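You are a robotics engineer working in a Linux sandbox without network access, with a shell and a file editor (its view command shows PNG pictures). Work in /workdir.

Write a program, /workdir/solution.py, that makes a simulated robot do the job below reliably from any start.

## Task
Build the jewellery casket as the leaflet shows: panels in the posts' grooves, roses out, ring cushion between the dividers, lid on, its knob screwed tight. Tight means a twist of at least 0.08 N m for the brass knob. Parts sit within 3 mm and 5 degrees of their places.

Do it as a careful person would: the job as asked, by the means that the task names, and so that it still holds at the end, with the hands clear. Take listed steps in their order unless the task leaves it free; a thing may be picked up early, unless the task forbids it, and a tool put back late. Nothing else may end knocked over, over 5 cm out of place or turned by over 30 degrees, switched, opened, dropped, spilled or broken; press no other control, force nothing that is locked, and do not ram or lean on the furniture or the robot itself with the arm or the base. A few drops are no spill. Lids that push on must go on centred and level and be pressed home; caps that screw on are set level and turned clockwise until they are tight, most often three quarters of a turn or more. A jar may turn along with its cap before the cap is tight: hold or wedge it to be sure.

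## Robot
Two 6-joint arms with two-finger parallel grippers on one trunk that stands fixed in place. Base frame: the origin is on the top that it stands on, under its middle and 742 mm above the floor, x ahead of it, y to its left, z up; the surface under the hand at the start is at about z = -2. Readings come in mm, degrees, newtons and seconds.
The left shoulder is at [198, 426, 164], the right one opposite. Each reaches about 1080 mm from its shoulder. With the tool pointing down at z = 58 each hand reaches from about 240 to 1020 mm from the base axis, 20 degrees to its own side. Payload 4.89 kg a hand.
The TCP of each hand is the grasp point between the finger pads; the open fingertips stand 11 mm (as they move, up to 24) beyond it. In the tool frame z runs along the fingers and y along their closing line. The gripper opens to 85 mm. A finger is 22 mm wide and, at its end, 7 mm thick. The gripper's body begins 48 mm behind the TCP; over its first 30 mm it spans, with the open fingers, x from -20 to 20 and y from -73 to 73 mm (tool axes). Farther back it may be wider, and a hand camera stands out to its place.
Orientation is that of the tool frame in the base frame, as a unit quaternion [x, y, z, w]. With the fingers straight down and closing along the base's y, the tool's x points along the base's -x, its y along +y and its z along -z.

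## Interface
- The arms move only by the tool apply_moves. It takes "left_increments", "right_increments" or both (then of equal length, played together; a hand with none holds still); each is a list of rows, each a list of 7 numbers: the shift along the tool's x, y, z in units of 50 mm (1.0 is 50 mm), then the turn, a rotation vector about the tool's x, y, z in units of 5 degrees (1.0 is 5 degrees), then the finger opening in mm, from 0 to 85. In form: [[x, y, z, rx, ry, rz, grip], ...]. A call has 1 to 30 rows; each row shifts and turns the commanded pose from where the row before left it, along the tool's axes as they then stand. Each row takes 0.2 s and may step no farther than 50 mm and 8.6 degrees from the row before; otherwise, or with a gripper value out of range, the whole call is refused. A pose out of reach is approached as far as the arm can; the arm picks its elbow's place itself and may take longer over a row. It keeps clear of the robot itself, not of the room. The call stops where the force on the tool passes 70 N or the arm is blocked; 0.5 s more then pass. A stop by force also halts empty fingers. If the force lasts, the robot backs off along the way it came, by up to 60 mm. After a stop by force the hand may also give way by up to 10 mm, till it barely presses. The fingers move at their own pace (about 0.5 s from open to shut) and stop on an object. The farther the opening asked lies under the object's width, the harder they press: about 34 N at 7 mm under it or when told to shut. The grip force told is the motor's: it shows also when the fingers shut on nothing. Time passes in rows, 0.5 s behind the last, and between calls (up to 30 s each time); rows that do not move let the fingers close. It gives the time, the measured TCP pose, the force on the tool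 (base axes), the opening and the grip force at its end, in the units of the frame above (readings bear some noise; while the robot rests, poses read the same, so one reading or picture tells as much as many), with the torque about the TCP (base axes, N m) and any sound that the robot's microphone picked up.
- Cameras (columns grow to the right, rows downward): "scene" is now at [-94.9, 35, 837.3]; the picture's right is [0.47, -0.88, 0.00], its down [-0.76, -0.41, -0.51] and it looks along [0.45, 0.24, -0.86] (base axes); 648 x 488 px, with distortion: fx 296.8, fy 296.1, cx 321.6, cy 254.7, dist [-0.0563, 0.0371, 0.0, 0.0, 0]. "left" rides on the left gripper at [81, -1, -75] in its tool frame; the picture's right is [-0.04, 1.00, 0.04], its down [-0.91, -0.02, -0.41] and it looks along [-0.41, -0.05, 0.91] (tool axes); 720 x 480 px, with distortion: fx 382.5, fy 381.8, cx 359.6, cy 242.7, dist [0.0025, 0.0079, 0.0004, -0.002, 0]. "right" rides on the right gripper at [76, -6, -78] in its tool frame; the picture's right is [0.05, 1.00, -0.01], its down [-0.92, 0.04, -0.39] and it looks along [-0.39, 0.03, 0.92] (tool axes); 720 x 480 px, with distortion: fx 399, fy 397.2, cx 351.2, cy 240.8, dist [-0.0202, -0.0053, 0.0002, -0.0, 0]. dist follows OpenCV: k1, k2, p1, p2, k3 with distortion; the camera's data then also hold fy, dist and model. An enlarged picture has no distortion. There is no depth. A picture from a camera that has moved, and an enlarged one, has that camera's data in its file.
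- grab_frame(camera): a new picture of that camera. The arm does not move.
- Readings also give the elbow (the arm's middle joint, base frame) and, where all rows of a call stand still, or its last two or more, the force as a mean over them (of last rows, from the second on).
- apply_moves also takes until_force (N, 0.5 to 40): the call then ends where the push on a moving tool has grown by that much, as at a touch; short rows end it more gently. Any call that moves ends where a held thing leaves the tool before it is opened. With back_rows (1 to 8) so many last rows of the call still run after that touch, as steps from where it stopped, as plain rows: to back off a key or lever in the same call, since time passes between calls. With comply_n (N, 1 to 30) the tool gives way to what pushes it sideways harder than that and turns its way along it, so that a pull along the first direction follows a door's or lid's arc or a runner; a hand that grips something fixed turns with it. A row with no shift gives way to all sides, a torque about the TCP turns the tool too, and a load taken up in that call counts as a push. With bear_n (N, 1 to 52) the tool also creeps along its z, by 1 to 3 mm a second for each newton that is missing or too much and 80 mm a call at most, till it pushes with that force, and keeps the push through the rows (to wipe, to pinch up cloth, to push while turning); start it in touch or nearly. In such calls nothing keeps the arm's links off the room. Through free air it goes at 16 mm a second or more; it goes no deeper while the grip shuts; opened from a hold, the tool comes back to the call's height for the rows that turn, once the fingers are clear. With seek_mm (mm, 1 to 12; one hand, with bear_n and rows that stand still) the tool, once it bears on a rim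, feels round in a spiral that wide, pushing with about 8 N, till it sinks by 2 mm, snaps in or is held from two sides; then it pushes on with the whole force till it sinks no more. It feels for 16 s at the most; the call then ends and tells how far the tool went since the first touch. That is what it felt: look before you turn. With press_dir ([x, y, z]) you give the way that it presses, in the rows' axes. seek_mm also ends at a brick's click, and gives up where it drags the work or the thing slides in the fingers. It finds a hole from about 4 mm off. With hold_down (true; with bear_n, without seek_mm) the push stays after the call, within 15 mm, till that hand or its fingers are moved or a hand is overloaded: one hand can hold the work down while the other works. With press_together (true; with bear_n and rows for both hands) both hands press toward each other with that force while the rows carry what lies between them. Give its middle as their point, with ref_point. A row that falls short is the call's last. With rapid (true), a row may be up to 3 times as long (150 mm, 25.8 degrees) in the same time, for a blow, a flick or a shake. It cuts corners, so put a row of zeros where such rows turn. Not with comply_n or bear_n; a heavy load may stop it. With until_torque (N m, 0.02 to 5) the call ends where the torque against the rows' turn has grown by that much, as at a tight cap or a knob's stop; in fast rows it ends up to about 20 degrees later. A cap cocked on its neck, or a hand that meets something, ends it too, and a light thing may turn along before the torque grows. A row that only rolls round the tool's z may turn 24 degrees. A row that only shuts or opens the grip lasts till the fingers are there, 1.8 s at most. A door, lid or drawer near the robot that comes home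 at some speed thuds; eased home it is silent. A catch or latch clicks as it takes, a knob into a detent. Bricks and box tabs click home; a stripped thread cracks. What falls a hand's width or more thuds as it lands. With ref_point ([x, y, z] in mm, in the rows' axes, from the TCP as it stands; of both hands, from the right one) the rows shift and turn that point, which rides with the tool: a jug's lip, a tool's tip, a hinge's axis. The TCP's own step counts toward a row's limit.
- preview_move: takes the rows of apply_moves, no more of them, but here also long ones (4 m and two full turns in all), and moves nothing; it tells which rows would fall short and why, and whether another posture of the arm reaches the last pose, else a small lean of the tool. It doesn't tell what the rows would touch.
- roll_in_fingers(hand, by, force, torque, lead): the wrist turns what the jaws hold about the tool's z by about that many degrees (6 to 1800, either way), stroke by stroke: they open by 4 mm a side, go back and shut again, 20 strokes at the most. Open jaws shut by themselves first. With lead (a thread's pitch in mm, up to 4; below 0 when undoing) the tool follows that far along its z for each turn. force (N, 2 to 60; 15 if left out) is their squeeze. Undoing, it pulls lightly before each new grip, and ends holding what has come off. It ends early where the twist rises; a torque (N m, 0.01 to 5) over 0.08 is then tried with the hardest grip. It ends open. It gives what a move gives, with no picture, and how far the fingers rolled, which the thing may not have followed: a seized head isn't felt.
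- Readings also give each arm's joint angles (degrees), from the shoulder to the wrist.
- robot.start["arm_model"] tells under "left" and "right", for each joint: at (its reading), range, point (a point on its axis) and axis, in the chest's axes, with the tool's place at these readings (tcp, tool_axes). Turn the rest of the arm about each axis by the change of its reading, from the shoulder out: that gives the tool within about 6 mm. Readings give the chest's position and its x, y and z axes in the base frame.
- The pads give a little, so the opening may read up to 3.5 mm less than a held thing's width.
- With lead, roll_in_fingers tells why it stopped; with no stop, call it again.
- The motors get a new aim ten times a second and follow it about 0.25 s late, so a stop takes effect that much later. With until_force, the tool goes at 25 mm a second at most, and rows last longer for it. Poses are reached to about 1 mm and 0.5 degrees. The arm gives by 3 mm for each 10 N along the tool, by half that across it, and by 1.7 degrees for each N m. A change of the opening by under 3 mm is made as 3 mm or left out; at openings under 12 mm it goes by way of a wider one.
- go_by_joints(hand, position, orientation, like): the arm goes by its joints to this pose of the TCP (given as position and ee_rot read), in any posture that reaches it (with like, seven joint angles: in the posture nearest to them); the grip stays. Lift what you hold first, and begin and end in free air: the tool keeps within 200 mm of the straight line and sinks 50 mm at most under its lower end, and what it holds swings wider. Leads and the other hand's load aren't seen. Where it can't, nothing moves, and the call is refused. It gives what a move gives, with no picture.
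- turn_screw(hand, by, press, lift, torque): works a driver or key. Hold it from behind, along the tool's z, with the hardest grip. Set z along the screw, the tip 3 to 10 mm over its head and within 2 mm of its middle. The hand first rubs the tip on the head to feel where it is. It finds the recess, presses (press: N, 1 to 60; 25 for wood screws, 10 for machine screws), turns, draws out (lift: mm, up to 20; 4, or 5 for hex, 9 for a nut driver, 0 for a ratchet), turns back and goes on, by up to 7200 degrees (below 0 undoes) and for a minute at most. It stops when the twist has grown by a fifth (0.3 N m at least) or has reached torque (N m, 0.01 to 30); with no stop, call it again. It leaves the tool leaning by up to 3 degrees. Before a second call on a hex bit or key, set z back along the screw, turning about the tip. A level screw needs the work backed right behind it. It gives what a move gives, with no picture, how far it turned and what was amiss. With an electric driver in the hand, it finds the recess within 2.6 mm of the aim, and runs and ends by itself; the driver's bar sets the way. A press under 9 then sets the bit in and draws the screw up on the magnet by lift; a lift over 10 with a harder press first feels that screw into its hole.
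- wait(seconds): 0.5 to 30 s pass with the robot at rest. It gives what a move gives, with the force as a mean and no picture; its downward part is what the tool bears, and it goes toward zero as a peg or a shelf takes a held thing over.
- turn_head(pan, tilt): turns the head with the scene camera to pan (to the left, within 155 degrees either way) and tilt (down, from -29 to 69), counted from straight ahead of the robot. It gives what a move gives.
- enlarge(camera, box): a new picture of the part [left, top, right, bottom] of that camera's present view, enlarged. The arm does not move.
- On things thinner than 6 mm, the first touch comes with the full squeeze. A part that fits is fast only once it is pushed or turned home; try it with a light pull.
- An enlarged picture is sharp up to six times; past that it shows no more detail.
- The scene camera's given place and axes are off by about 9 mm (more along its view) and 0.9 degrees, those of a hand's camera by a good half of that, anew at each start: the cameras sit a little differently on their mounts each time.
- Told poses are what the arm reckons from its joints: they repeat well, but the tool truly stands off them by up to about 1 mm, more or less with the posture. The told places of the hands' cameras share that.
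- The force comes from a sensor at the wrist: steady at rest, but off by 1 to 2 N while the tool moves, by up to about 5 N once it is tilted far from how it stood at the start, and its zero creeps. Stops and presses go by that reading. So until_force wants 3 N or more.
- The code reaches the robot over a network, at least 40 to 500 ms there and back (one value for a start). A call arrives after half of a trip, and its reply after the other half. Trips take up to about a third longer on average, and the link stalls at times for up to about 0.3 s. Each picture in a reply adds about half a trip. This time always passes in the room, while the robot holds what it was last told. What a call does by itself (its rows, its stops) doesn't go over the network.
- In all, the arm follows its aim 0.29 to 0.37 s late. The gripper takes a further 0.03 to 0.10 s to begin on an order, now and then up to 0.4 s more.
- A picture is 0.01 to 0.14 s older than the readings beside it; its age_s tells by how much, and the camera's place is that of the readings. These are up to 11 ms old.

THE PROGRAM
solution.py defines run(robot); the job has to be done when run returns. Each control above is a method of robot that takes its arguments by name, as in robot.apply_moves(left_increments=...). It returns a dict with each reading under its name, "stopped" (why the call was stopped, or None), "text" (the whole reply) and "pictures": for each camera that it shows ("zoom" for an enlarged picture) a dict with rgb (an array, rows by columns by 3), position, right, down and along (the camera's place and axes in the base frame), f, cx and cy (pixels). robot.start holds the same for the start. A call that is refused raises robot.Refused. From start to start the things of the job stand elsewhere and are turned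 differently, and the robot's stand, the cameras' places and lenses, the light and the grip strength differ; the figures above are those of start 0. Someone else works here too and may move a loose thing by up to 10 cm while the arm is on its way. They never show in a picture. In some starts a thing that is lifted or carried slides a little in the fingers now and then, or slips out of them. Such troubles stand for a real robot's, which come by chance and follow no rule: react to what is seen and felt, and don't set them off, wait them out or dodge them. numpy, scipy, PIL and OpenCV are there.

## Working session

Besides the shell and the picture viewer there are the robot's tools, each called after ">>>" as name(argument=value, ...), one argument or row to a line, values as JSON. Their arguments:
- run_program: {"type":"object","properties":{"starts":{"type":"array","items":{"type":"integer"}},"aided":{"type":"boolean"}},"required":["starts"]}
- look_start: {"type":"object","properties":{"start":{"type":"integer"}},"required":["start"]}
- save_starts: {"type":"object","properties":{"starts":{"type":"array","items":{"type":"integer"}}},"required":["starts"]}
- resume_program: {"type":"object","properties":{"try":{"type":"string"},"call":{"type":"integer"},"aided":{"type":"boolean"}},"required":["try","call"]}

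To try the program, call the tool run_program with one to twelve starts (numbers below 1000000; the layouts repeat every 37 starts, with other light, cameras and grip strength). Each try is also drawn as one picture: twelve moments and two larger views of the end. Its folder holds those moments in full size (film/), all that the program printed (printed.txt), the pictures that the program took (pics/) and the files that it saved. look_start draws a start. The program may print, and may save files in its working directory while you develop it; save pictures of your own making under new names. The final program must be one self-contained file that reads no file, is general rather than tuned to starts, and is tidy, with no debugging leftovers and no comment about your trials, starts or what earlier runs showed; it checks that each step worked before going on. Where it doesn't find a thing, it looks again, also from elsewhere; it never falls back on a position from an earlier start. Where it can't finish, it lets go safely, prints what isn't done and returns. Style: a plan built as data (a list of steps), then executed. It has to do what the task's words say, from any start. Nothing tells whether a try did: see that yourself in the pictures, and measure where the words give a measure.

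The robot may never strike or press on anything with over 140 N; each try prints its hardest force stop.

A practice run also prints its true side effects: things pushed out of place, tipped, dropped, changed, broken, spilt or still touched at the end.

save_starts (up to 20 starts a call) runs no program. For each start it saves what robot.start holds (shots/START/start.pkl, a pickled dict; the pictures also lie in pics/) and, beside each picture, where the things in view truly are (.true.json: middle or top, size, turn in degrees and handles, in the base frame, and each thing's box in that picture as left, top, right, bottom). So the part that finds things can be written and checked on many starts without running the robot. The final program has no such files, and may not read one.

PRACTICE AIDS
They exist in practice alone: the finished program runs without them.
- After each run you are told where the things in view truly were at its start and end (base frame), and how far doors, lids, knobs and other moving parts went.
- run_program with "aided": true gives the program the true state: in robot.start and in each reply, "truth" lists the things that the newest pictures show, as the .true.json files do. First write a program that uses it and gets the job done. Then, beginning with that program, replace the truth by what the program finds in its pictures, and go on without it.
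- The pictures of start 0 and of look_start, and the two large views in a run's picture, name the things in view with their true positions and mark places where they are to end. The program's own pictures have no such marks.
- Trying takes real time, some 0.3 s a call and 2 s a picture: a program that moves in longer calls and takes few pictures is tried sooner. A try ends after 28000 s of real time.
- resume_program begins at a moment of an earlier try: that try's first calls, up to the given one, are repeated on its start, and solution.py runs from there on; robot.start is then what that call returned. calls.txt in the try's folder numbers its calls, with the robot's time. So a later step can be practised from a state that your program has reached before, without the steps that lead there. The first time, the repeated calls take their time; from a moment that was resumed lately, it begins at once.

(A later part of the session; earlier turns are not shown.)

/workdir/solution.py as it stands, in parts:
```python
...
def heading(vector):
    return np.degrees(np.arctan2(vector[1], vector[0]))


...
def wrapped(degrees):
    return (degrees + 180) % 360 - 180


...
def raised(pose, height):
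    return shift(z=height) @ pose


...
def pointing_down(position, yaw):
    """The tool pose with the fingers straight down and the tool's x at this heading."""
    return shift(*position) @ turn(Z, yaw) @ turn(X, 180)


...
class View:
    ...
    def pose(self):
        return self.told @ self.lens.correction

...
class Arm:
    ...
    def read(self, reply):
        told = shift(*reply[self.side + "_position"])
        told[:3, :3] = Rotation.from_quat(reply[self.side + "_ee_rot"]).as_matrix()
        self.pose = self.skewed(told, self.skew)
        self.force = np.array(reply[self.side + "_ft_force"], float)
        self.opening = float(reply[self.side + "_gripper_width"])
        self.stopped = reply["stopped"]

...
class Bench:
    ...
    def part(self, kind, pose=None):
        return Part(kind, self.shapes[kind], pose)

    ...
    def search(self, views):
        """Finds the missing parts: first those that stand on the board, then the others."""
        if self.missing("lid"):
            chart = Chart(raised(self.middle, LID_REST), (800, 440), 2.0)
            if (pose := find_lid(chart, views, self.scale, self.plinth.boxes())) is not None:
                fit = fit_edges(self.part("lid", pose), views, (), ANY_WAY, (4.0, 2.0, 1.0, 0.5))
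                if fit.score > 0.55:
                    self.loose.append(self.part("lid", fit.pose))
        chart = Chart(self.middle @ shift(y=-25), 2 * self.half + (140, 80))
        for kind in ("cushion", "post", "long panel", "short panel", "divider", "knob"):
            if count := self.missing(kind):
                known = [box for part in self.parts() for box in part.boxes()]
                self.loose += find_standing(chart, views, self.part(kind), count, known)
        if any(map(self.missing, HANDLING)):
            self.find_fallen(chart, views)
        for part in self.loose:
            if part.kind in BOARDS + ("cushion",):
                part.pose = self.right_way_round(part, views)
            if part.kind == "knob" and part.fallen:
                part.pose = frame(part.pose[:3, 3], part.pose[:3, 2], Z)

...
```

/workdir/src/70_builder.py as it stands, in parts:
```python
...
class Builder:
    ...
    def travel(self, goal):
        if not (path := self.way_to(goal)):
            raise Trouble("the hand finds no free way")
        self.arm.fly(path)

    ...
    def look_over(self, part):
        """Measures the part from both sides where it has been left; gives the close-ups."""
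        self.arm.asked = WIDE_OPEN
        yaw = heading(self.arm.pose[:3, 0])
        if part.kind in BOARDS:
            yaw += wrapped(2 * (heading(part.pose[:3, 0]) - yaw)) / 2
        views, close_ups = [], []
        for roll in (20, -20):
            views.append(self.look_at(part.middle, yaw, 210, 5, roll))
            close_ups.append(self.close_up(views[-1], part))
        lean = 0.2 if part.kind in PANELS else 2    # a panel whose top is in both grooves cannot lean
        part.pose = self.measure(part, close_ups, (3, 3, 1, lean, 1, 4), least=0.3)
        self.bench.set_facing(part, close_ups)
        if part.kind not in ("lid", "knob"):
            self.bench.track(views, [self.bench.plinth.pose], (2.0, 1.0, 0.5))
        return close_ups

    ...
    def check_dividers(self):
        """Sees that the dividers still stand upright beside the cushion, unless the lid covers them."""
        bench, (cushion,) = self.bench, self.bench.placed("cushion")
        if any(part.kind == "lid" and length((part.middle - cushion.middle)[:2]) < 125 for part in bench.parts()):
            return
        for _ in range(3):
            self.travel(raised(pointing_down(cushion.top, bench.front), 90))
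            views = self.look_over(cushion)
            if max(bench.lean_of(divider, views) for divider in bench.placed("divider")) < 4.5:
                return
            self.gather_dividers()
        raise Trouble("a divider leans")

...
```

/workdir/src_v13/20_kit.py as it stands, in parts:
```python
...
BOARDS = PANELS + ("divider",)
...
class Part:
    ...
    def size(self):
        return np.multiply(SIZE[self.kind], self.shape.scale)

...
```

```bash
cd /workdir && cat src/50_arm.py
```

```text
# ---------------------------------------------------------------------------- the arm

WRIST, SIDE_STEP, KNUCKLE = 242.0, 134.0, 100.0    # links from the TCP back to the forearm
GIRTH = 95.0    # the room that the joints need round them
WIDE_OPEN = 85.0
REST = {"left": (380, 180, 256), "right": (400, 0, 256)}    # where a hand waits, from its shoulder


def line(start, goal, step, twist=7.0):
    """Evenly spaced poses after start, up to goal."""
    six = six_of(inverse(start) @ goal)
    count = int(np.ceil(max(length(six[:3]) / step, length(six[3:]) / twist, 1e-6)))
    return [start @ motion(six * n / count) for n in range(1, count + 1)]


def backed(tool, height):
    """The tool moved up by about this much without its fingers sweeping what lies between them."""
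    return shift(*height * unit(Z - tool[2, 1] * tool[:3, 1])) @ tool


class Arm:
    """One arm with its camera. aim is the pose that the robot was last told to take."""

    def __init__(self, robot, side):
        start = robot.start
        self.robot, self.side = robot, side
        self.handedness = 1 if side == "left" else -1
        self.shoulder = np.add(start["arm_model"][side]["point"][0], start["chest position"])
        self.skew = 0.0    # how far the middle wrist joint truly stands off its reading
        self.read(start)
        self.aim, self.asked = self.pose, min(self.opening, WIDE_OPEN)
        told = View(start["pictures"][side], None, self.opening).told
        self.lens = Lens(inverse(self.pose) @ told, np.eye(4))

    def read(self, reply):
        told = shift(*reply[self.side + "_position"])
        told[:3, :3] = Rotation.from_quat(reply[self.side + "_ee_rot"]).as_matrix()
        self.pose = self.skewed(told, self.skew)
        self.force = np.array(reply[self.side + "_ft_force"], float)
        self.moment = np.array(reply[self.side + "_moment"], float)  #DEV
        self.opening = float(reply[self.side + "_gripper_width"])
        self.stopped = reply["stopped"]

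    def sideways(self, wrist):
        """The normal of the arm's plane while the wrist is at this point."""
        x, y, _ = wrist - self.shoulder
        aside = np.degrees(np.arcsin(min(1.0, SIDE_STEP / np.hypot(x, y))))
        return turn(Z, heading((x, y)) + self.handedness * aside)[:3, 1]

    def neutral(self, position, direction):
        """The tool pose that points this way with the last joint in the middle of its range."""
        return frame(position, direction, np.cross(self.sideways(position - WRIST * unit(direction)), direction))

    def skewed(self, pose, degrees):
        """The tool pose with the middle wrist joint turned on by so much."""
        wrist = self.neutral(pose[:3, 3], pose[:3, 2]) @ shift(z=-WRIST)
        return wrist @ turn(X, degrees) @ inverse(wrist) @ pose

    def roll(self, pose):
        return heading((inverse(self.neutral(pose[:3, 3], pose[:3, 2])) @ pose)[:3, 0])

    def joints(self, pose):
        """Where the wrist, its knuckle and the forearm's end are at this pose."""
        wrist = carry(pose, -WRIST * Z)
        knuckle = wrist + KNUCKLE * self.neutral(pose[:3, 3], pose[:3, 2])[:3, 0]
        return np.array([wrist, knuckle, knuckle + self.handedness * SIDE_STEP * self.sideways(wrist)])

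    def keeps_off(self, pose, obstacles):
        return clearance(self.joints(pose)[1:], obstacles, GIRTH) == GIRTH

    def reaches(self, pose):
        """Whether the arm can take this pose, clear of its own base and of the trunk."""
        wrist, knuckle, _ = self.joints(pose)
        camera = carry(pose, (95, 0, -85)) - self.shoulder
        return (length((wrist - self.shoulder)[:2]) > 215 and 202 < length(knuckle - self.shoulder) < 790
                and knuckle[2] > 125 and min(length(wrist[:2]), length(knuckle[:2])) > 70
                and abs(self.roll(pose)) < 168 and length([*camera[:2], max(camera[2], 0)]) > 150)

    def strain(self, points):
        """How far these points lie from the middle of the arm's range."""
        return np.abs(length((points - self.shoulder)[..., :2]) - 520)

    def arc(self, start, goal, step, twist):
        """Poses from start to goal that swing round the shoulder and keep the last joint in range."""
        ends = []
        for pose in (start, goal):
            x, y, z = pose[:3, 3] - self.shoulder
            ends.append(np.r_[heading((x, y)), np.hypot(x, y), z, self.roll(pose), pose[:3, 2]])
        fine = [self.neutral(self.shoulder + carry(turn(Z, swing), (radius, 0, z)), way) @ turn(Z, roll)
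                for swing, radius, z, roll, *way in np.linspace(*ends, 241)]
        efforts = [max(np.divide(apart(a, b), (step, twist))) for a, b in zip(fine[::8], fine[8::8])]
        total = np.r_[0, np.cumsum(efforts)]
        marks = np.linspace(0, total[-1], int(total[-1]) + 2)[1:-1]
        return [fine[round(8 * np.interp(mark, total, range(len(total))))] for mark in marks] + [goal]

    def rows(self, poses):
        told = [self.skewed(pose, -self.skew) for pose in [self.aim] + poses]
        steps = [six_of(inverse(a) @ b) for a, b in zip(told, told[1:])]
        return [[*map(float, six / (50, 50, 50, 5, 5, 5)), float(self.asked)] for six in steps]

    def can_follow(self, poses):
        some = poses[::-(len(poses) // 30 + 1)][::-1]
        text = self.robot.preview_move(**{self.side + "_increments": self.rows(some)})["text"]
        if "every row is in reach" not in text: log("preview", P(poses[-1]), text[:400])  #DEV
        return "every row is in reach" in text

    def can_reach(self, pose):
        """Whether the robot itself finds that the hand can come down to this pose, and a little past it."""
        start, end = (raised(each, 250 - each[2, 3]) for each in (self.aim, pose))
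        past = shift(*3 * unit(self.shoulder[:2] - pose[:2, 3]), -4) @ pose
        inward = shift(*-4 * unit(pose[:2, 3])) @ pose
        return self.can_follow([start] + self.arc(start, end, 100.0, 25.0) + line(end, past, 40.0) + [inward])

    def follow(self, poses, **guard):
        """Moves through the poses; tells whether the guard (until_force or until_torque) ended it."""
        poses = [pose for a, b in zip([self.aim] + poses, poses) for pose in line(a, b, 49.0, 8.5)]
        for first in range(0, len(poses), 30):
            some = poses[first:first + 30]
            self.read(self.robot.apply_moves(**{self.side + "_increments": self.rows(some)}, **guard))
            self.aim = self.pose if self.stopped else trued(some[-1])
            if self.stopped and guard and "asked" in self.stopped:
                return True
            if self.stopped:
                raise Trouble("the arm stopped: " + self.stopped)
        return False

    def is_at(self, goal):
        distance, angle = apart(self.pose, goal)
        return distance < 4 and angle < 2

    def fly(self, poses):
        """Moves through free air and comes to rest."""
        goal = poses[-1]
        for _ in range(2):
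            self.follow(poses + [goal] * 2)
            if self.is_at(goal):
                self.aim = goal @ motion(six_of(inverse(goal) @ self.pose) / 2)
                return
            log("SHORT", six_of(inverse(goal) @ self.pose))  #DEV
            self.aim, poses = self.pose, line(self.pose, goal, 10.0)
            if len(poses) > 2:
                break
        raise Trouble("the hand fell short of its aim")

    def glide(self, goal, step=25.0):
        self.fly(line(self.aim, goal, step))

    def rise(self, height, step=15.0):
        self.glide(raised(self.aim, height), step)

    def park(self):
        """Goes up as far as it can, and over to its resting place."""
        rest = self.neutral(self.shoulder + REST[self.side], -Z)
        for height in (rest[2, 3], 320, 240):
            above = raised(self.aim, height - self.aim[2, 3])
            path = line(self.aim, above, 40.0) + self.arc(above, rest, 40.0, 8.0)
            if self.can_follow(path):
                return self.fly(path)
        raise Trouble(f"the {self.side} hand finds no way back")

    def feel(self, goal, force, step):
        """Moves toward the goal; tells whether this much force stopped it on the way."""
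        self.aim = self.pose
        start = self.pose  #DEV
        touched = self.follow(line(self.aim, goal, step, step / 2), until_force=force)
        self.aim = self.pose
        log("feel %.1f of %.1f" % (start[2, 3] - self.pose[2, 3], start[2, 3] - goal[2, 3]), touched, force, self.force, self.moment @ self.pose[:3, :3], six_of(inverse(goal) @ self.pose)[[0, 1, 4, 5]])  #DEV
        if not touched and not self.is_at(goal):
            raise Trouble("the hand fell short of its aim")
        return touched

    def twist(self, pivot, degrees, torque):
        """Turns about the upright line through the pivot; tells whether this much torque stopped it."""
        self.aim = self.pose
        steps = np.linspace(0, degrees, int(abs(degrees)) + 2)[1:]
        start = self.pose  #DEV
        stopped = self.follow([twisted(self.pose, pivot, step) for step in steps], until_torque=torque)
        log("twist %.1f of %.1f" % (apart(start, self.pose)[1], degrees), stopped, self.force, self.moment)  #DEV
        return stopped

    def screw(self, degrees, torque, lead):
        """Turns what lies between the fingers clockwise; tells whether this much torque stopped it."""
        self.read(self.robot.roll_in_fingers(hand=self.side, by=degrees, torque=torque, lead=lead))
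        log("screw", six_of(inverse(self.aim) @ self.pose), self.force, self.opening)  #DEV
        self.aim, self.asked = self.pose, min(self.opening, WIDE_OPEN)
        if self.stopped and "asked" not in self.stopped:
            raise Trouble("the turning stopped: " + self.stopped)
        return bool(self.stopped)

    def settle(self, goal, miss):
        """Comes to rest at the goal so closely that miss(pose) is below one, if it can.

        The joints stick in small moves, so each try is a hop that stirs them all."""
        neutral = self.neutral(goal[:3, 3], goal[:3, 2])
        hop = shift(z=8) @ neutral @ motion((0, 0, 0, 1.0, 0, 1.8)) @ inverse(neutral)
        for tries in range(1, 12):
            self.follow([hop @ goal] * 2 + [goal] * 2)
            self.aim = goal @ motion(six_of(inverse(goal) @ self.pose) / min(tries + 0.5, 4))
            if miss(self.pose) < 0.9 + tries / 15:
                break
        log("settle", tries, "%.2f" % miss(self.pose), six_of(inverse(goal) @ self.pose))  #DEV

    def grip(self, opening):
        self.asked = float(np.clip(opening, 0, WIDE_OPEN))
        self.follow([self.aim] * 3)

    def clasp(self, width):
        """Closes the fingers; tells whether they hold a thing of this width."""
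        self.grip(width - 9)
        log("gripped", self.opening, self.force)  #DEV
        return max(width - 5.0, 2.0) < self.opening < width + 2.0

    def view(self, picture):
        view = View(picture, self.lens, self.opening)
        view.told = self.skewed(view.tool, self.skew) @ self.lens.mount
        return view

    def look(self):
        return self.view(self.robot.grab_frame(camera=self.side)["pictures"][self.side])

    def zoom(self, view, points):
        """An enlarged picture of these points in the present view."""
        pixels = np.clip(view.project(points), 0, view.size)
        low, high = pixels.min(0) - 12, pixels.max(0) + 12
        half = np.clip(((high - low) / view.size).max(), 1 / 6, 1) * view.size / 2
        middle = np.clip((low + high) / 2, half, view.size - half)
        box = [int(round(edge)) for edge in (*(middle - half), *(middle + half))]
        return self.view(self.robot.enlarge(camera=self.side, box=box)["pictures"]["zoom"])
```

```bash
cd /workdir && python - <<'E'
p='src/70_builder.py';s=open(p).read()
s=s.replace('''        if part.kind in BOARDS:
            yaw += wrapped(2 * (heading(part.pose[:3, 0]) - yaw)) / 2
''','''        if part.kind in BOARDS + ("cushion",):
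            yaw += wrapped(2 * (heading(part.pose[:3, np.argmax(part.size[:2])]) - yaw)) / 2
''')
s=s.replace('''            self.travel(raised(pointing_down(cushion.top, bench.front), 90))
''','')
open(p,'w').write(s)
E
grep -n "^SIZE" -A6 src/20_kit.py; python tools/build.py final; awk 'length>120' solution.py; grep -n "log(\|DEV\|checkpoint" solution.py; rm -rf src_v14; cp -r src src_v14; cp solution.py solution_049_final.py.txt; md5sum solution.py
```

```text
5:SIZE = {
6-    "plinth": (199.0, 143.0, 24.6),
7-    "post": (17.8, 17.8, 62.6),
8-    "long panel": (148.0, 3.87, 49.5),
9-    "short panel": (92.6, 3.87, 49.5),
10-    "divider": (96.9, 3.87, 33.7),
11-    "cushion": (36.6, 95.0, 29.5),
2388 lines
497:    red, green, blue = np.moveaxis(np.log(rgb + 10.0), -1, 0)
764:            evidence += side * ramp(seen.mean(), 0.1, 0.6) * np.clip(np.log(np.std(fine - broad) / 0.035), -1.3, 1.3)
6216e7d517a1c6ba5fb912a9bbb76bdd  solution.py
```

>>> run_program(
  starts=[268,269,270,271,272,273,274,275,276,277,278,279],
)

```text
start 268: the program ran to its end; ended at 1337 s after 807 calls; force stops 0; side effects: none; picture: runs/049_start268/film.png
truly, at the start (base frame, mm): corner post middle [425.0, 418.0, 37.0], turned 60.0 degrees; corner post middle [362.0, 363.0, 38.0], turned 140.0 degrees; corner post middle [323.0, 331.0, 38.0], turned 40.0 degrees; corner post middle [261.0, 281.0, 37.0], turned 92.0 degrees; long rose panel middle [623.0, 363.0, 31.0], turned 40.0 degrees; long rose panel middle [652.0, 329.0, 31.0], turned 40.0 degrees; short rose panel middle [507.0, 500.0, 31.0], turned -140.0 degrees; short rose panel middle [594.0, 397.0, 31.0], turned 14.0 degrees; divider middle [548.0, 450.0, 23.0], turned 29.0 degrees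; divider middle [565.0, 432.0, 23.0], turned -140.0 degrees; ring cushion middle [212.0, 215.0, 21.0], turned -147.0 degrees; casket lid middle [284.0, 82.0, 27.0], turned 30.0 degrees; brass knob middle [145.0, 134.0, 19.0], turned -26.0 degrees; casket leaflet middle [568.0, 45.0, 130.0], turned -142.0 degrees; casket plinth middle [434.0, 239.0, 18.0], turned -140.0 degrees; earring box middle [640.0, 863.0, 7.0], turned 180.0 degrees
truly, at the end (base frame, mm): corner post middle [408.0, 148.0, 43.0], turned 40.0 degrees; corner post middle [341.0, 228.0, 43.0], turned -49.0 degrees; short rose panel middle [374.0, 189.0, 48.0], turned -50.0 degrees; casket lid middle [435.0, 238.0, 78.0], turned 38.0 degrees; brass knob middle [435.0, 238.0, 93.0], turned -114.0 degrees; casket plinth middle [434.0, 239.0, 18.0], turned -140.0 degrees; blue work board middle [409.0, 269.0, 9.0], turned -140.0 degrees; casket leaflet middle [568.0, 45.0, 130.0], turned -142.0 degrees
The casket is built.

start 269: the program ran to its end; ended at 1723 s after 905 calls; force stops 0; side effects: none; picture: runs/049_start269/film.png
truly, at the start (base frame, mm): corner post middle [393.0, 389.0, 36.0], turned 40.0 degrees; corner post middle [355.0, 356.0, 36.0], turned 31.0 degrees; corner post middle [316.0, 324.0, 36.0], turned 33.0 degrees; corner post middle [253.0, 278.0, 35.0], turned 175.0 degrees; long rose panel middle [616.0, 354.0, 29.0], turned 40.0 degrees; long rose panel middle [653.0, 307.0, 29.0], turned 39.0 degrees; short rose panel middle [529.0, 457.0, 29.0], turned -113.0 degrees; short rose panel middle [499.0, 501.0, 29.0], turned -128.0 degrees; divider middle [587.0, 389.0, 21.0], turned -173.0 degrees; divider middle [558.0, 423.0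, 21.0], turned 40.0 degrees; ring cushion middle [192.0, 171.0, 19.0], turned 43.0 degrees; casket lid middle [281.0, 64.0, 25.0], turned 35.0 degrees; brass knob middle [108.0, 157.0, 17.0], turned 98.0 degrees; casket leaflet middle [565.0, 50.0, 128.0], turned -140.0 degrees; casket plinth middle [426.0, 232.0, 16.0], turned -140.0 degrees; blue work board middle [401.0, 262.0, 7.0], turned -140.0 degrees
truly, at the end (base frame, mm): corner post middle [334.0, 221.0, 41.0], turned -50.0 degrees; corner post middle [399.0, 143.0, 41.0], turned 40.0 degrees; short rose panel middle [367.0, 182.0, 46.0], turned -51.0 degrees; casket lid middle [427.0, 232.0, 76.0], turned 38.0 degrees; brass knob middle [427.0, 232.0, 91.0], turned -130.0 degrees; casket plinth middle [427.0, 232.0, 16.0], turned -140.0 degrees; blue work board middle [401.0, 262.0, 7.0], turned -140.0 degrees; casket leaflet middle [565.0, 50.0, 128.0], turned -140.0 degrees
slide the short panels into the grooves, roses out: the short panel was wedged and has to be gripped anew
The casket is built.

start 270: the program ran to its end; ended at 1337 s after 868 calls; force stops 0; side effects: none; picture: runs/049_start270/film.png
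truly, at the start (base frame, mm): corner post middle [415.0, 449.0, 34.0], turned -122.0 degrees; corner post middle [371.0, 407.0, 30.0], turned -36.0 degrees; corner post middle [313.0, 346.0, 35.0], turned -137.0 degrees; corner post middle [254.0, 302.0, 34.0], turned 165.0 degrees; long rose panel middle [597.0, 389.0, 29.0], turned 43.0 degrees; long rose panel middle [626.0, 358.0, 29.0], turned 43.0 degrees; short rose panel middle [470.0, 514.0, 29.0], turned 2.0 degrees; short rose panel middle [568.0, 420.0, 29.0], turned 8.0 degrees; divider middle [539.0, 451.0, 21.0], turned -137.0 degrees; divider middle [510.0, 483.0, 21.0], turned 43.0 degrees; ring cushion middle [225.0, 204.0, 20.0], turned -14.0 degrees; casket lid middle [290.0, 96.0, 25.0], turned 37.0 degrees; brass knob middle [152.0, 171.0, 18.0], turned 146.0 degrees; casket leaflet middle [607.0, 108.0, 130.0], turned -136.0 degrees; casket plinth middle [422.0, 264.0, 17.0], turned -137.0 degrees; blue work board middle [397.0, 291.0, 8.0], turned -137.0 degrees
truly, at the end (base frame, mm): corner post middle [444.0, 351.0, 40.0], turned -138.0 degrees; corner post middle [335.0, 250.0, 40.0], turned -47.0 degrees; corner post middle [400.0, 178.0, 40.0], turned 43.0 degrees; short rose panel middle [367.0, 214.0, 45.0], turned -48.0 degrees; casket lid middle [423.0, 264.0, 74.0], turned 41.0 degrees; brass knob middle [423.0, 264.0, 88.0], turned 18.0 degrees; casket plinth middle [422.0, 264.0, 17.0], turned -137.0 degrees; blue work board middle [397.0, 291.0, 8.0], turned -137.0 degrees; casket leaflet middle [607.0, 108.0, 130.0], turned -136.0 degrees
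The casket is built.

start 271: the program ran to its end; ended at 1844 s after 1146 calls; force stops 0; side effects: none; picture: runs/049_start271/film.png
truly, at the start (base frame, mm): corner post middle [408.0, 397.0, 27.0], turned 175.0 degrees; corner post middle [345.0, 337.0, 28.0], turned -135.0 degrees; corner post middle [335.0, 293.0, 27.0], turned -143.0 degrees; corner post middle [277.0, 269.0, 28.0], turned -135.0 degrees; long rose panel middle [612.0, 351.0, 21.0], turned 54.0 degrees; long rose panel middle [636.0, 320.0, 21.0], turned 46.0 degrees; short rose panel middle [557.0, 389.0, 21.0], turned 9.0 degrees; short rose panel middle [493.0, 468.0, 21.0], turned -136.0 degrees; divider middle [533.0, 417.0, 14.0], turned 10.0 degrees; divider middle [464.0, 501.0, 14.0], turned -122.0 degrees; ring cushion middle [188.0, 175.0, 12.0], turned -175.0 degrees; casket lid middle [300.0, 65.0, 18.0], turned 42.0 degrees; brass knob middle [170.0, 103.0, 10.0], turned -114.0 degrees; casket leaflet middle [617.0, 88.0, 123.0], turned -135.0 degrees; casket plinth middle [423.0, 224.0, 10.0], turned -135.0 degrees; blue work board middle [397.0, 251.0, 0.0], turned -135.0 degrees
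truly, at the end (base frame, mm): corner post middle [336.0, 207.0, 33.0], turned -45.0 degrees; corner post middle [406.0, 137.0, 33.0], turned 45.0 degrees; short rose panel middle [370.0, 173.0, 38.0], turned -46.0 degrees; casket lid middle [423.0, 225.0, 67.0], turned 42.0 degrees; brass knob middle [423.0, 225.0, 81.0], turned 136.0 degrees; casket plinth middle [423.0, 225.0, 10.0], turned -135.0 degrees; blue work board middle [397.0, 251.0, 0.0], turned -135.0 degrees; casket leaflet middle [617.0, 88.0, 123.0], turned -135.0 degrees
start the knob on its stud: the knob is not where it was thought to be
stand up what lies: the fingers met something on their way to the knob
The casket is built.

start 272: the program ran to its end; ended at 1347 s after 779 calls; force stops 0; side effects: none; picture: runs/049_start272/film.png
truly, at the start (base frame, mm): corner post middle [408.0, 449.0, 31.0], turned 60.0 degrees; corner post middle [363.0, 384.0, 32.0], turned 45.0 degrees; corner post middle [313.0, 365.0, 31.0], turned 45.0 degrees; corner post middle [238.0, 295.0, 31.0], turned -28.0 degrees; long rose panel middle [616.0, 402.0, 25.0], turned 45.0 degrees; long rose panel middle [658.0, 363.0, 25.0], turned 47.0 degrees; short rose panel middle [522.0, 485.0, 25.0], turned 78.0 degrees; short rose panel middle [494.0, 526.0, 25.0], turned 45.0 degrees; divider middle [565.0, 474.0, 18.0], turned 44.0 degrees; divider middle [585.0, 433.0, 18.0], turned 14.0 degrees; ring cushion middle [217.0, 227.0, 16.0], turned 50.0 degrees; casket lid middle [297.0, 120.0, 22.0], turned 44.0 degrees; brass knob middle [164.0, 142.0, 14.0], turned 69.0 degrees; casket leaflet middle [610.0, 107.0, 126.0], turned -133.0 degrees; casket plinth middle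 [442.0, 269.0, 13.0], turned -135.0 degrees; blue work board middle [415.0, 296.0, 4.0], turned -135.0 degrees
truly, at the end (base frame, mm): corner post middle [421.0, 180.0, 37.0], turned 45.0 degrees; corner post middle [353.0, 251.0, 37.0], turned -46.0 degrees; short rose panel middle [387.0, 216.0, 42.0], turned -47.0 degrees; casket lid middle [441.0, 268.0, 71.0], turned 43.0 degrees; brass knob middle [441.0, 268.0, 85.0], turned 11.0 degrees; casket plinth middle [442.0, 269.0, 13.0], turned -136.0 degrees; blue work board middle [415.0, 296.0, 4.0], turned -135.0 degrees; casket leaflet middle [610.0, 107.0, 126.0], turned -133.0 degrees
The casket is built.

start 273: the program ran to its end; ended at 1312 s after 820 calls; force stops 0; side effects: none; picture: runs/049_start273/film.png
truly, at the start (base frame, mm): corner post middle [373.0, 441.0, 32.0], turned -54.0 degrees; corner post middle [336.0, 405.0, 32.0], turned 143.0 degrees; corner post middle [299.0, 370.0, 32.0], turned 140.0 degrees; corner post middle [262.0, 334.0, 32.0], turned 36.0 degrees; long rose panel middle [599.0, 421.0, 24.0], turned 44.0 degrees; long rose panel middle [645.0, 380.0, 24.0], turned 40.0 degrees; short rose panel middle [447.0, 565.0, 24.0], turned 32.0 degrees; short rose panel middle [570.0, 473.0, 24.0], turned 83.0 degrees; divider middle [534.0, 471.0, 17.0], turned 82.0 degrees; divider middle [505.0, 519.0, 17.0], turned 76.0 degrees; ring cushion middle [207.0, 236.0, 15.0], turned -85.0 degrees; casket lid middle [280.0, 98.0, 21.0], turned -34.0 degrees; brass knob middle [141.0, 156.0, 13.0], turned 97.0 degrees; casket leaflet middle [576.0, 117.0, 124.0], turned -137.0 degrees; casket plinth middle [416.0, 285.0, 12.0], turned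 -136.0 degrees
truly, at the end (base frame, mm): corner post middle [324.0, 268.0, 37.0], turned -46.0 degrees; corner post middle [396.0, 192.0, 37.0], turned 44.0 degrees; short rose panel middle [359.0, 231.0, 42.0], turned -47.0 degrees; casket lid middle [417.0, 284.0, 73.0], turned 41.0 degrees; brass knob middle [417.0, 284.0, 88.0], turned 17.0 degrees; casket plinth middle [417.0, 285.0, 12.0], turned -136.0 degrees; blue work board middle [389.0, 313.0, 2.0], turned -136.0 degrees; casket leaflet middle [576.0, 117.0, 124.0], turned -137.0 degrees
The casket is built.

start 274: the program ran to its end; ended at 1342 s after 887 calls; force stops 0; side effects: none; picture: runs/049_start274/film.png
truly, at the start (base frame, mm): corner post middle [405.0, 394.0, 37.0], turned 131.0 degrees; corner post middle [356.0, 383.0, 36.0], turned 145.0 degrees; corner post middle [305.0, 314.0, 36.0], turned -144.0 degrees; corner post middle [298.0, 252.0, 36.0], turned -89.0 degrees; long rose panel middle [611.0, 389.0, 30.0], turned 42.0 degrees; long rose panel middle [660.0, 336.0, 30.0], turned 42.0 degrees; short rose panel middle [508.0, 502.0, 30.0], turned -138.0 degrees; short rose panel middle [571.0, 443.0, 30.0], turned -108.0 degrees; divider middle [599.0, 402.0, 23.0], turned -138.0 degrees; divider middle [523.0, 467.0, 23.0], turned 30.0 degrees; ring cushion middle [218.0, 206.0, 21.0], turned 146.0 degrees; casket lid middle [292.0, 66.0, 27.0], turned 43.0 degrees; brass knob middle [154.0, 133.0, 19.0], turned 145.0 degrees; casket leaflet middle [606.0, 74.0, 130.0], turned -137.0 degrees; casket plinth middle [444.0, 238.0, 18.0], turned -138.0 degrees; blue work board middle [418.0, 267.0, 8.0], turned -138.0 degrees
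truly, at the end (base frame, mm): corner post middle [421.0, 147.0, 42.0], turned 44.0 degrees; corner post middle [352.0, 223.0, 42.0], turned -47.0 degrees; short rose panel middle [386.0, 186.0, 48.0], turned -49.0 degrees; casket lid middle [444.0, 237.0, 77.0], turned 41.0 degrees; brass knob middle [444.0, 237.0, 92.0], turned 123.0 degrees; casket plinth middle [444.0, 238.0, 18.0], turned -138.0 degrees; blue work board middle [418.0, 267.0, 8.0], turned -138.0 degrees; casket leaflet middle [606.0, 74.0, 130.0], turned -137.0 degrees
stand the dividers in the lining: the divider was wedged and has to be gripped anew
The casket is built.

start 275: the program ran to its end; ended at 1325 s after 1033 calls; force stops 0; side effects: none; picture: runs/049_start275/film.png
truly, at the start (base frame, mm): corner post middle [412.0, 445.0, 31.0], turned -95.0 degrees; corner post middle [346.0, 361.0, 32.0], turned 39.0 degrees; corner post middle [308.0, 328.0, 32.0], turned 41.0 degrees; long rose panel middle [610.0, 365.0, 25.0], turned -139.0 degrees; long rose panel middle [631.0, 344.0, 25.0], turned 43.0 degrees; short rose panel middle [517.0, 455.0, 25.0], turned 71.0 degrees; short rose panel middle [551.0, 433.0, 25.0], turned 79.0 degrees; divider middle [491.0, 501.0, 17.0], turned -139.0 degrees; divider middle [580.0, 399.0, 17.0], turned 40.0 degrees; ring cushion middle [195.0, 205.0, 15.0], turned -157.0 degrees; casket lid middle [272.0, 72.0, 21.0], turned 51.0 degrees; brass knob middle [113.0, 149.0, 13.0], turned 83.0 degrees; casket leaflet middle [568.0, 53.0, 124.0], turned -138.0 degrees; casket plinth middle [421.0, 237.0, 12.0], turned -139.0 degrees; blue work board middle [395.0, 267.0, 2.0], turned -139.0 degrees
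truly, at the end (base frame, mm): corner post middle [447.0, 328.0, 37.0], turned -139.0 degrees; corner post middle [396.0, 146.0, 37.0], turned 41.0 degrees; corner post middle [328.0, 224.0, 37.0], turned -48.0 degrees; short rose panel middle [362.0, 185.0, 43.0], turned -50.0 degrees; casket lid middle [422.0, 236.0, 73.0], turned 39.0 degrees; brass knob middle [422.0, 236.0, 88.0], turned 169.0 degrees; casket plinth middle [421.0, 237.0, 12.0], turned -139.0 degrees; blue work board middle [395.0, 267.0, 2.0], turned -139.0 degrees; casket leaflet middle [568.0, 53.0, 124.0], turned -138.0 degrees
The casket is built.

start 276: the program ran to its end; ended at 1380 s after 885 calls; force stops 0; side effects: none; picture: runs/049_start276/film.png
truly, at the start (base frame, mm): corner post middle [441.0, 457.0, 30.0], turned -133.0 degrees; corner post middle [406.0, 421.0, 30.0], turned -133.0 degrees; corner post middle [372.0, 385.0, 30.0], turned 134.0 degrees; corner post middle [310.0, 330.0, 29.0], turned 92.0 degrees; long rose panel middle [663.0, 448.0, 23.0], turned -133.0 degrees; long rose panel middle [682.0, 401.0, 23.0], turned 34.0 degrees; short rose panel middle [599.0, 510.0, 23.0], turned -168.0 degrees; short rose panel middle [567.0, 540.0, 23.0], turned -133.0 degrees; divider middle [631.0, 479.0, 16.0], turned 46.0 degrees; divider middle [512.0, 583.0, 16.0], turned 41.0 degrees; ring cushion middle [274.0, 246.0, 14.0], turned -27.0 degrees; casket lid middle [368.0, 137.0, 18.0], turned -54.0 degrees; brass knob middle [206.0, 183.0, 12.0], turned 152.0 degrees; casket leaflet middle [630.0, 124.0, 123.0], turned -133.0 degrees; blue work board middle [462.0, 333.0, 1.0], turned -133.0 degrees; casket plinth middle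 [490.0, 307.0, 11.0], turned -133.0 degrees
truly, at the end (base frame, mm): corner post middle [507.0, 398.0, 35.0], turned -133.0 degrees; corner post middle [474.0, 216.0, 35.0], turned 47.0 degrees; corner post middle [401.0, 286.0, 35.0], turned -43.0 degrees; short rose panel middle [437.0, 251.0, 41.0], turned -44.0 degrees; casket lid middle [491.0, 307.0, 70.0], turned 45.0 degrees; brass knob middle [491.0, 307.0, 85.0], turned -46.0 degrees; casket plinth middle [491.0, 307.0, 11.0], turned -133.0 degrees; blue work board middle [462.0, 333.0, 1.0], turned -133.0 degrees; casket leaflet middle [630.0, 124.0, 123.0], turned -133.0 degrees
slide the long panels into the grooves, roses out: the long panel was wedged and has to be gripped anew
The casket is built.

start 277: the program ran to its end; ended at 2643 s after 1667 calls; force stops 0; side effects: none; picture: runs/049_start277/film.png
truly, at the start (base frame, mm): corner post middle [446.0, 454.0, 33.0], turned -60.0 degrees; corner post middle [384.0, 340.0, 33.0], turned -152.0 degrees; corner post middle [337.0, 327.0, 34.0], turned -136.0 degrees; corner post middle [308.0, 245.0, 33.0], turned 89.0 degrees; long rose panel middle [620.0, 375.0, 28.0], turned 44.0 degrees; long rose panel middle [650.0, 344.0, 28.0], turned -137.0 degrees; short rose panel middle [561.0, 436.0, 28.0], turned -136.0 degrees; short rose panel middle [591.0, 406.0, 28.0], turned -105.0 degrees; divider middle [502.0, 498.0, 20.0], turned -104.0 degrees; divider middle [547.0, 460.0, 20.0], turned 45.0 degrees; ring cushion middle [242.0, 205.0, 19.0], turned -61.0 degrees; casket lid middle [313.0, 85.0, 24.0], turned 52.0 degrees; brass knob middle [168.0, 101.0, 17.0], turned -114.0 degrees; casket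 leaflet middle [587.0, 56.0, 129.0], turned -135.0 degrees; casket plinth middle [447.0, 246.0, 16.0], turned -136.0 degrees; blue work board middle [422.0, 273.0, 7.0], turned -136.0 degrees
truly, at the end (base frame, mm): corner post middle [360.0, 230.0, 39.0], turned -46.0 degrees; corner post middle [467.0, 331.0, 39.0], turned -136.0 degrees; corner post middle [534.0, 262.0, 39.0], turned 134.0 degrees; corner post middle [427.0, 160.0, 39.0], turned 45.0 degrees; long rose panel middle [481.0, 212.0, 44.0], turned 43.0 degrees; long rose panel middle [413.0, 280.0, 44.0], turned -137.0 degrees; short rose panel middle [393.0, 194.0, 44.0], turned -46.0 degrees; short rose panel middle [501.0, 296.0, 44.0], turned 134.0 degrees; divider middle [432.0, 232.0, 37.0], turned 134.0 degrees; divider middle [463.0, 260.0, 37.0], turned -46.0 degrees; ring cushion middle [446.0, 246.0, 41.0], turned 43.0 degrees; casket lid middle [489.0, 393.0, 54.0], turned 87.0 degrees; brass knob middle [494.0, 400.0, 72.0], turned 27.0 degrees; casket plinth middle [447.0, 246.0, 16.0], turned -136.0 degrees; blue work board middle [422.0, 273.0, 7.0], turned -136.0 degrees; casket leaflet middle [587.0, 56.0, 129.0], turned -135.0 degrees
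stand the dividers in the lining: the arm stopped: stopped in row 15 (left hand): the held thing left the tool; the commanded pose is now the measured one
stand the dividers in the lining: the arm stopped: stopped in row 15 (left hand): the held thing left the tool; the commanded pose is now the measured one
lay the ring cushion between the dividers: the arm stopped: stopped in row 15 (left hand): the held thing left the tool; the commanded pose is now the measured one
start the knob on its stud: the knob does not find its seat
start the knob on its stud: no knob stands ready
stand up what lies: the knob is not where it was thought to be
start the knob on its stud: no knob stands ready
start the knob on its stud: no knob stands ready
start the knob on its stud: no knob stands ready
start the knob on its stud: no knob stands ready
start the knob on its stud: no knob stands ready
start the knob on its stud: no knob stands ready
Not done: start the knob on its stud; screw the knob tight

start 278: the program ran to its end; ended at 1838 s after 1044 calls; force stops 0; side effects: none; picture: runs/049_start278/film.png
truly, at the start (base frame, mm): corner post middle [451.0, 455.0, 37.0], turned 120.0 degrees; corner post middle [368.0, 360.0, 38.0], turned -46.0 degrees; corner post middle [331.0, 328.0, 38.0], turned 42.0 degrees; corner post middle [248.0, 264.0, 37.0], turned 123.0 degrees; long rose panel middle [611.0, 357.0, 31.0], turned 41.0 degrees; long rose panel middle [671.0, 324.0, 31.0], turned 43.0 degrees; short rose panel middle [554.0, 457.0, 31.0], turned 53.0 degrees; short rose panel middle [568.0, 398.0, 31.0], turned 23.0 degrees; divider middle [501.0, 473.0, 24.0], turned -118.0 degrees; divider middle [563.0, 430.0, 24.0], turned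 -138.0 degrees; ring cushion middle [211.0, 205.0, 22.0], turned 40.0 degrees; casket lid middle [297.0, 77.0, 27.0], turned 45.0 degrees; brass knob middle [180.0, 145.0, 20.0], turned 113.0 degrees; casket leaflet middle [630.0, 95.0, 132.0], turned -136.0 degrees; casket plinth middle [440.0, 242.0, 19.0], turned -138.0 degrees; blue work board middle [415.0, 270.0, 9.0], turned -138.0 degrees
truly, at the end (base frame, mm): corner post middle [418.0, 155.0, 42.0], turned 41.0 degrees; corner post middle [352.0, 229.0, 42.0], turned -48.0 degrees; short rose panel middle [385.0, 192.0, 48.0], turned -48.0 degrees; casket lid middle [442.0, 242.0, 76.0], turned 41.0 degrees; brass knob middle [442.0, 242.0, 91.0], turned 38.0 degrees; casket plinth middle [441.0, 242.0, 19.0], turned -138.0 degrees; blue work board middle [415.0, 270.0, 9.0], turned -138.0 degrees; casket leaflet middle [630.0, 95.0, 132.0], turned -136.0 degrees
slide the short panels into the grooves, roses out: the arm stopped: stopped in row 7 (left hand): the held thing left the tool; the commanded pose is now the measured one
lay the ring cushion between the dividers: the arm stopped: stopped in row 11 (left hand): the held thing left the tool; the commanded pose is now the measured one
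The casket is built.

start 279: the program ran to its end; ended at 1533 s after 972 calls; force stops 0; side effects: none; picture: runs/049_start279/film.png
truly, at the start (base frame, mm): corner post middle [339.0, 411.0, 37.0], turned 155.0 degrees; corner post middle [285.0, 362.0, 38.0], turned -129.0 degrees; corner post middle [244.0, 315.0, 33.0], turned 51.0 degrees; corner post middle [230.0, 228.0, 37.0], turned -75.0 degrees; long rose panel middle [533.0, 407.0, 31.0], turned 51.0 degrees; long rose panel middle [567.0, 379.0, 31.0], turned -129.0 degrees; short rose panel middle [394.0, 537.0, 31.0], turned 47.0 degrees; short rose panel middle [410.0, 485.0, 31.0], turned 35.0 degrees; divider middle [449.0, 455.0, 24.0], turned 23.0 degrees; divider middle [500.0, 434.0, 24.0], turned 51.0 degrees; ring cushion middle [152.0, 200.0, 22.0], turned -94.0 degrees; casket lid middle [260.0, 70.0, 28.0], turned 47.0 degrees; brass knob middle [71.0, 118.0, 20.0], turned 35.0 degrees; casket leaflet middle [564.0, 134.0, 132.0], turned -130.0 degrees; blue work board middle [346.0, 280.0, 10.0], turned -129.0 degrees; casket plinth middle [375.0, 256.0, 19.0], turned -129.0 degrees
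truly, at the end (base frame, mm): corner post middle [365.0, 167.0, 43.0], turned 51.0 degrees; corner post middle [289.0, 229.0, 43.0], turned -38.0 degrees; short rose panel middle [327.0, 198.0, 48.0], turned -40.0 degrees; casket lid middle [375.0, 256.0, 77.0], turned 49.0 degrees; brass knob middle [375.0, 256.0, 91.0], turned -95.0 degrees; casket plinth middle [375.0, 256.0, 19.0], turned -129.0 degrees; blue work board middle [346.0, 280.0, 10.0], turned -129.0 degrees; casket leaflet middle [564.0, 134.0, 132.0], turned -130.0 degrees
The casket is built.
```

View /workdir/runs/049_start277/film.png

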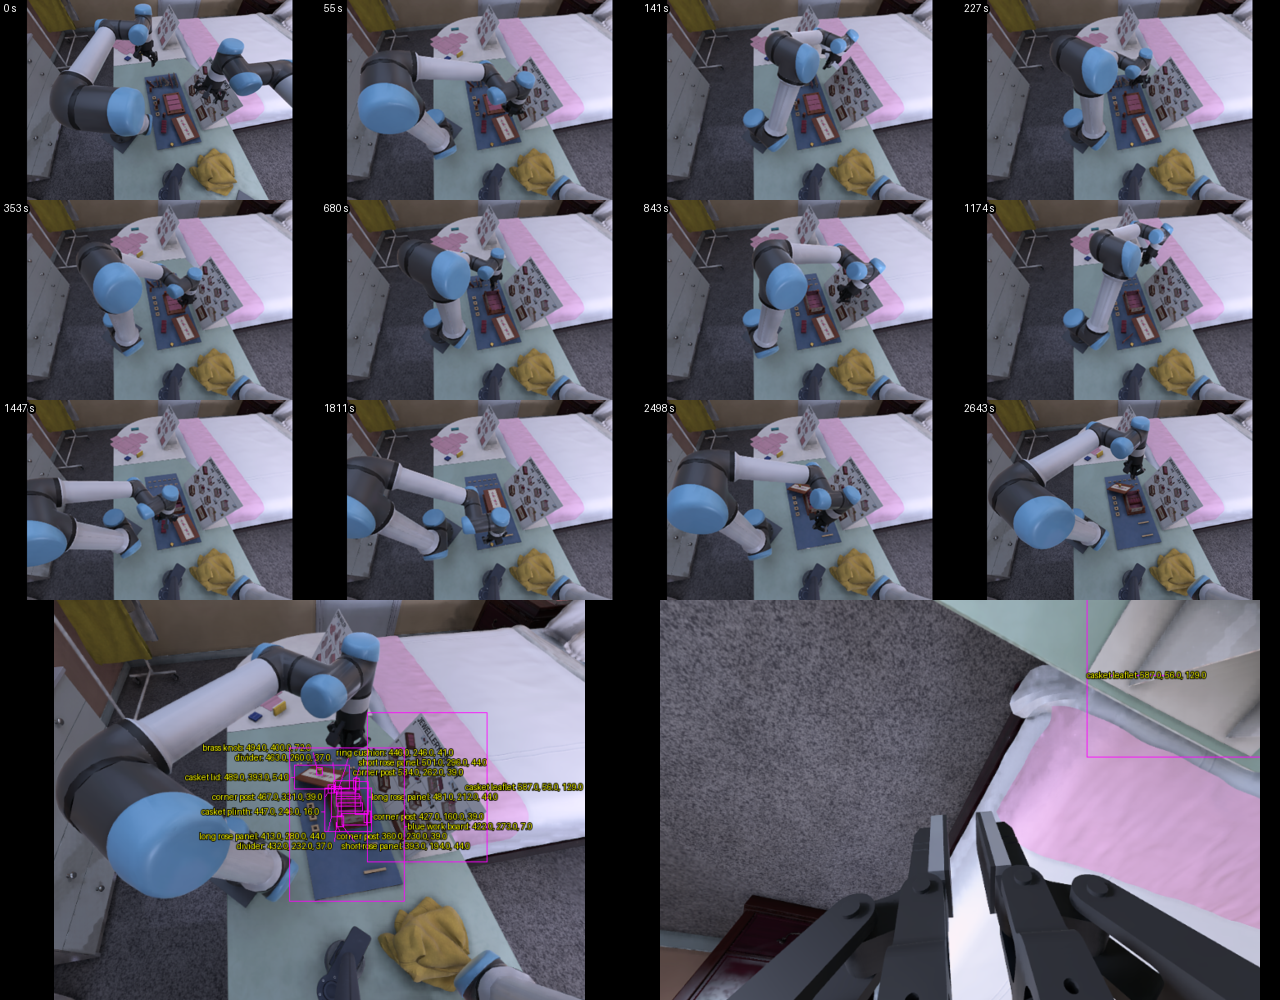

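```bash
cd /workdir; ls runs/049_start277; wc -l runs/049_start277/calls.txt; grep -n "until_force\|left the tool" runs/049_start277/calls.txt | tail -70 | cut -c1-260
```

```text
calls.txt
film
film.png
pics
printed.txt
solution.py
1667 runs/049_start277/calls.txt
```

```bash
cd /workdir && head -3 runs/049_start277/calls.txt; awk '{t=$0} {print}' runs/049_start277/calls.txt | sed -n 1040,1230p | cut -c1-140 | awk '{printf "%s | ", $0; if (NR%3==0) print ""}' | head -70
```

```text
1 0.2 s preview_move
2 4.7 s apply_moves
3 5.0 s preview_move
1040 1625.0 s grab_frame | 1041 1625.4 s preview_move | 1042 1627.7 s apply_moves | 
1043 1627.9 s grab_frame | 1044 1628.4 s preview_move | 1045 1631.0 s apply_moves | 
1046 1631.2 s grab_frame | 1047 1631.7 s preview_move | 1048 1633.9 s apply_moves | 
1049 1634.1 s grab_frame | 1050 1634.6 s preview_move | 1051 1636.7 s apply_moves | 
1052 1637.0 s grab_frame | 1053 1637.4 s preview_move | 1054 1639.5 s apply_moves | 
1055 1639.7 s grab_frame | 1056 1640.2 s preview_move | 1057 1642.2 s apply_moves | 
1058 1642.5 s grab_frame | 1059 1643.0 s preview_move | 1060 1645.4 s apply_moves | 
1061 1645.7 s grab_frame | 1062 1650.2 s preview_move | 1063 1650.5 s preview_move | 
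1064 1651.3 s preview_move | 1065 1651.5 s preview_move | 1066 1652.0 s preview_move | 
1067 1655.7 s apply_moves | 1068 1655.9 s grab_frame | 1069 1656.4 s preview_move | 
1070 1658.5 s apply_moves | 1071 1658.7 s grab_frame | 1072 1659.4 s preview_move | 
1073 1662.8 s apply_moves | 1074 1663.1 s grab_frame | 1075 1663.5 s enlarge | 
1076 1664.0 s preview_move | 1077 1668.0 s apply_moves | 1078 1668.3 s grab_frame | 
1079 1668.7 s enlarge | 1080 1670.8 s apply_moves | 1081 1672.4 s apply_moves | 
1082 1675.9 s apply_moves | 1083 1677.5 s apply_moves | 1084 1680.6 s apply_moves | 
1085 1681.1 s preview_move | 1086 1686.4 s apply_moves | 1087 1686.7 s grab_frame | 
1088 1687.0 s enlarge | 1089 1688.9 s apply_moves | 1090 1692.2 s apply_moves | 
1091 1693.8 s apply_moves | 1092 1695.5 s apply_moves | 1093 1699.2 s apply_moves | 
1094 1702.0 s apply_moves | 1095 1703.7 s apply_moves | 1096 1706.2 s apply_moves | 
1097 1707.8 s apply_moves | 1098 1708.1 s preview_move | 1099 1710.0 s apply_moves | 
1100 1711.7 s apply_moves | 1101 1716.0 s apply_moves | 1102 1718.5 s apply_moves | 
1103 1718.8 s preview_move | 1104 1721.1 s apply_moves | 1105 1721.4 s grab_frame | 
1106 1721.8 s enlarge | 1107 1722.4 s preview_move | 1108 1725.2 s apply_moves | 
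1109 1725.5 s grab_frame | 1110 1725.9 s enlarge | 1111 1726.6 s preview_move | 
1112 1729.3 s apply_moves | 1113 1729.6 s grab_frame | 1114 1730.0 s enlarge | 
1115 1730.4 s preview_move | 1116 1733.1 s apply_moves | 1117 1733.4 s grab_frame | 
1118 1733.8 s enlarge | 1119 1735.0 s preview_move | 1120 1735.4 s preview_move | 
1121 1735.7 s preview_move | 1122 1736.0 s preview_move | 1123 1736.4 s preview_move | 
1124 1736.7 s preview_move | 1125 1737.0 s preview_move | 1126 1739.9 s apply_moves | 
1127 1740.2 s grab_frame | 1128 1740.7 s preview_move | 1129 1742.7 s apply_moves | 
1130 1743.0 s grab_frame | 1131 1743.7 s preview_move | 1132 1748.2 s apply_moves | 
1133 1748.5 s grab_frame | 1134 1748.8 s enlarge | 1135 1749.3 s preview_move | 
1136 1753.4 s apply_moves | 1137 1753.6 s grab_frame | 1138 1754.0 s enlarge | 
1139 1756.1 s apply_moves | 1140 1757.8 s apply_moves | 1141 1761.2 s apply_moves | 
1142 1762.9 s apply_moves | 1143 1766.0 s apply_moves | 1144 1766.4 s preview_move | 
1145 1770.8 s apply_moves | 1146 1771.1 s grab_frame | 1147 1773.0 s apply_moves | 
1148 1774.6 s apply_moves | 1149 1778.5 s apply_moves | 1150 1780.4 s apply_moves | 
1151 1782.1 s apply_moves | 1152 1784.5 s apply_moves | 1153 1784.9 s preview_move | 
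1154 1787.1 s apply_moves | 1155 1787.4 s grab_frame | 1156 1787.8 s enlarge | 
1157 1788.3 s preview_move | 1158 1791.0 s apply_moves | 1159 1791.2 s grab_frame | 
1160 1791.7 s enlarge | 1161 1792.2 s preview_move | 1162 1792.5 s preview_move | 
1163 1792.8 s preview_move | 1164 1793.1 s preview_move | 1165 1793.5 s preview_move | 
1166 1793.8 s preview_move | 1167 1795.6 s preview_move | 1168 1795.9 s preview_move | 
1169 1796.2 s preview_move | 1170 1798.5 s apply_moves | 1171 1798.8 s grab_frame | 
1172 1799.2 s preview_move | 1173 1801.3 s apply_moves | 1174 1801.6 s grab_frame | 
1175 1802.2 s preview_move | 1176 1806.0 s apply_moves | 1177 1806.3 s grab_frame | 
1178 1806.7 s enlarge | 1179 1807.2 s preview_move | 1180 1811.3 s apply_moves | 
1181 1811.5 s grab_frame | 1182 1812.0 s enlarge | 1183 1814.1 s apply_moves | 
1184 1815.7 s apply_moves | 1185 1819.2 s apply_moves | 1186 1821.4 s apply_moves | 
1187 1824.5 s apply_moves | 1188 1824.9 s preview_move | 1189 1831.7 s apply_moves | 
1190 1833.8 s apply_moves | 1191 1835.5 s apply_moves | 1192 1840.9 s apply_moves | 
1193 1842.6 s apply_moves | 1194 1842.8 s grab_frame | 1195 1843.2 s enlarge | 
1196 1845.1 s apply_moves | 1197 1846.9 s apply_moves | 1198 1848.6 s apply_moves | 
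1199 1850.2 s apply_moves | 1200 1851.9 s apply_moves | 1201 1855.1 s apply_moves | 
1202 1856.4 s apply_moves | 1203 1858.0 s apply_moves | 1204 1859.7 s apply_moves | 
1205 1861.4 s apply_moves | 1206 1864.8 s apply_moves | 1207 1866.1 s apply_moves | 
1208 1867.8 s apply_moves | 1209 1869.5 s apply_moves | 1210 1871.1 s apply_moves | 
1211 1872.8 s apply_moves | 1212 1874.5 s apply_moves | 1213 1876.1 s apply_moves | 
1214 1879.2 s apply_moves | 1215 1880.5 s apply_moves | 1216 1882.2 s apply_moves | 
1217 1883.8 s apply_moves | 1218 1887.0 s apply_moves | 1219 1888.3 s apply_moves | 
1220 1889.9 s apply_moves | 1221 1891.6 s apply_moves | 1222 1895.0 s apply_moves | 
1223 1896.3 s apply_moves | 1224 1897.9 s apply_moves | 1225 1899.6 s apply_moves | 
1226 1902.8 s apply_moves | 1227 1904.1 s apply_moves | 1228 1905.8 s apply_moves | 
1229 1907.5 s apply_moves | 1230 1909.2 s apply_moves | 
```

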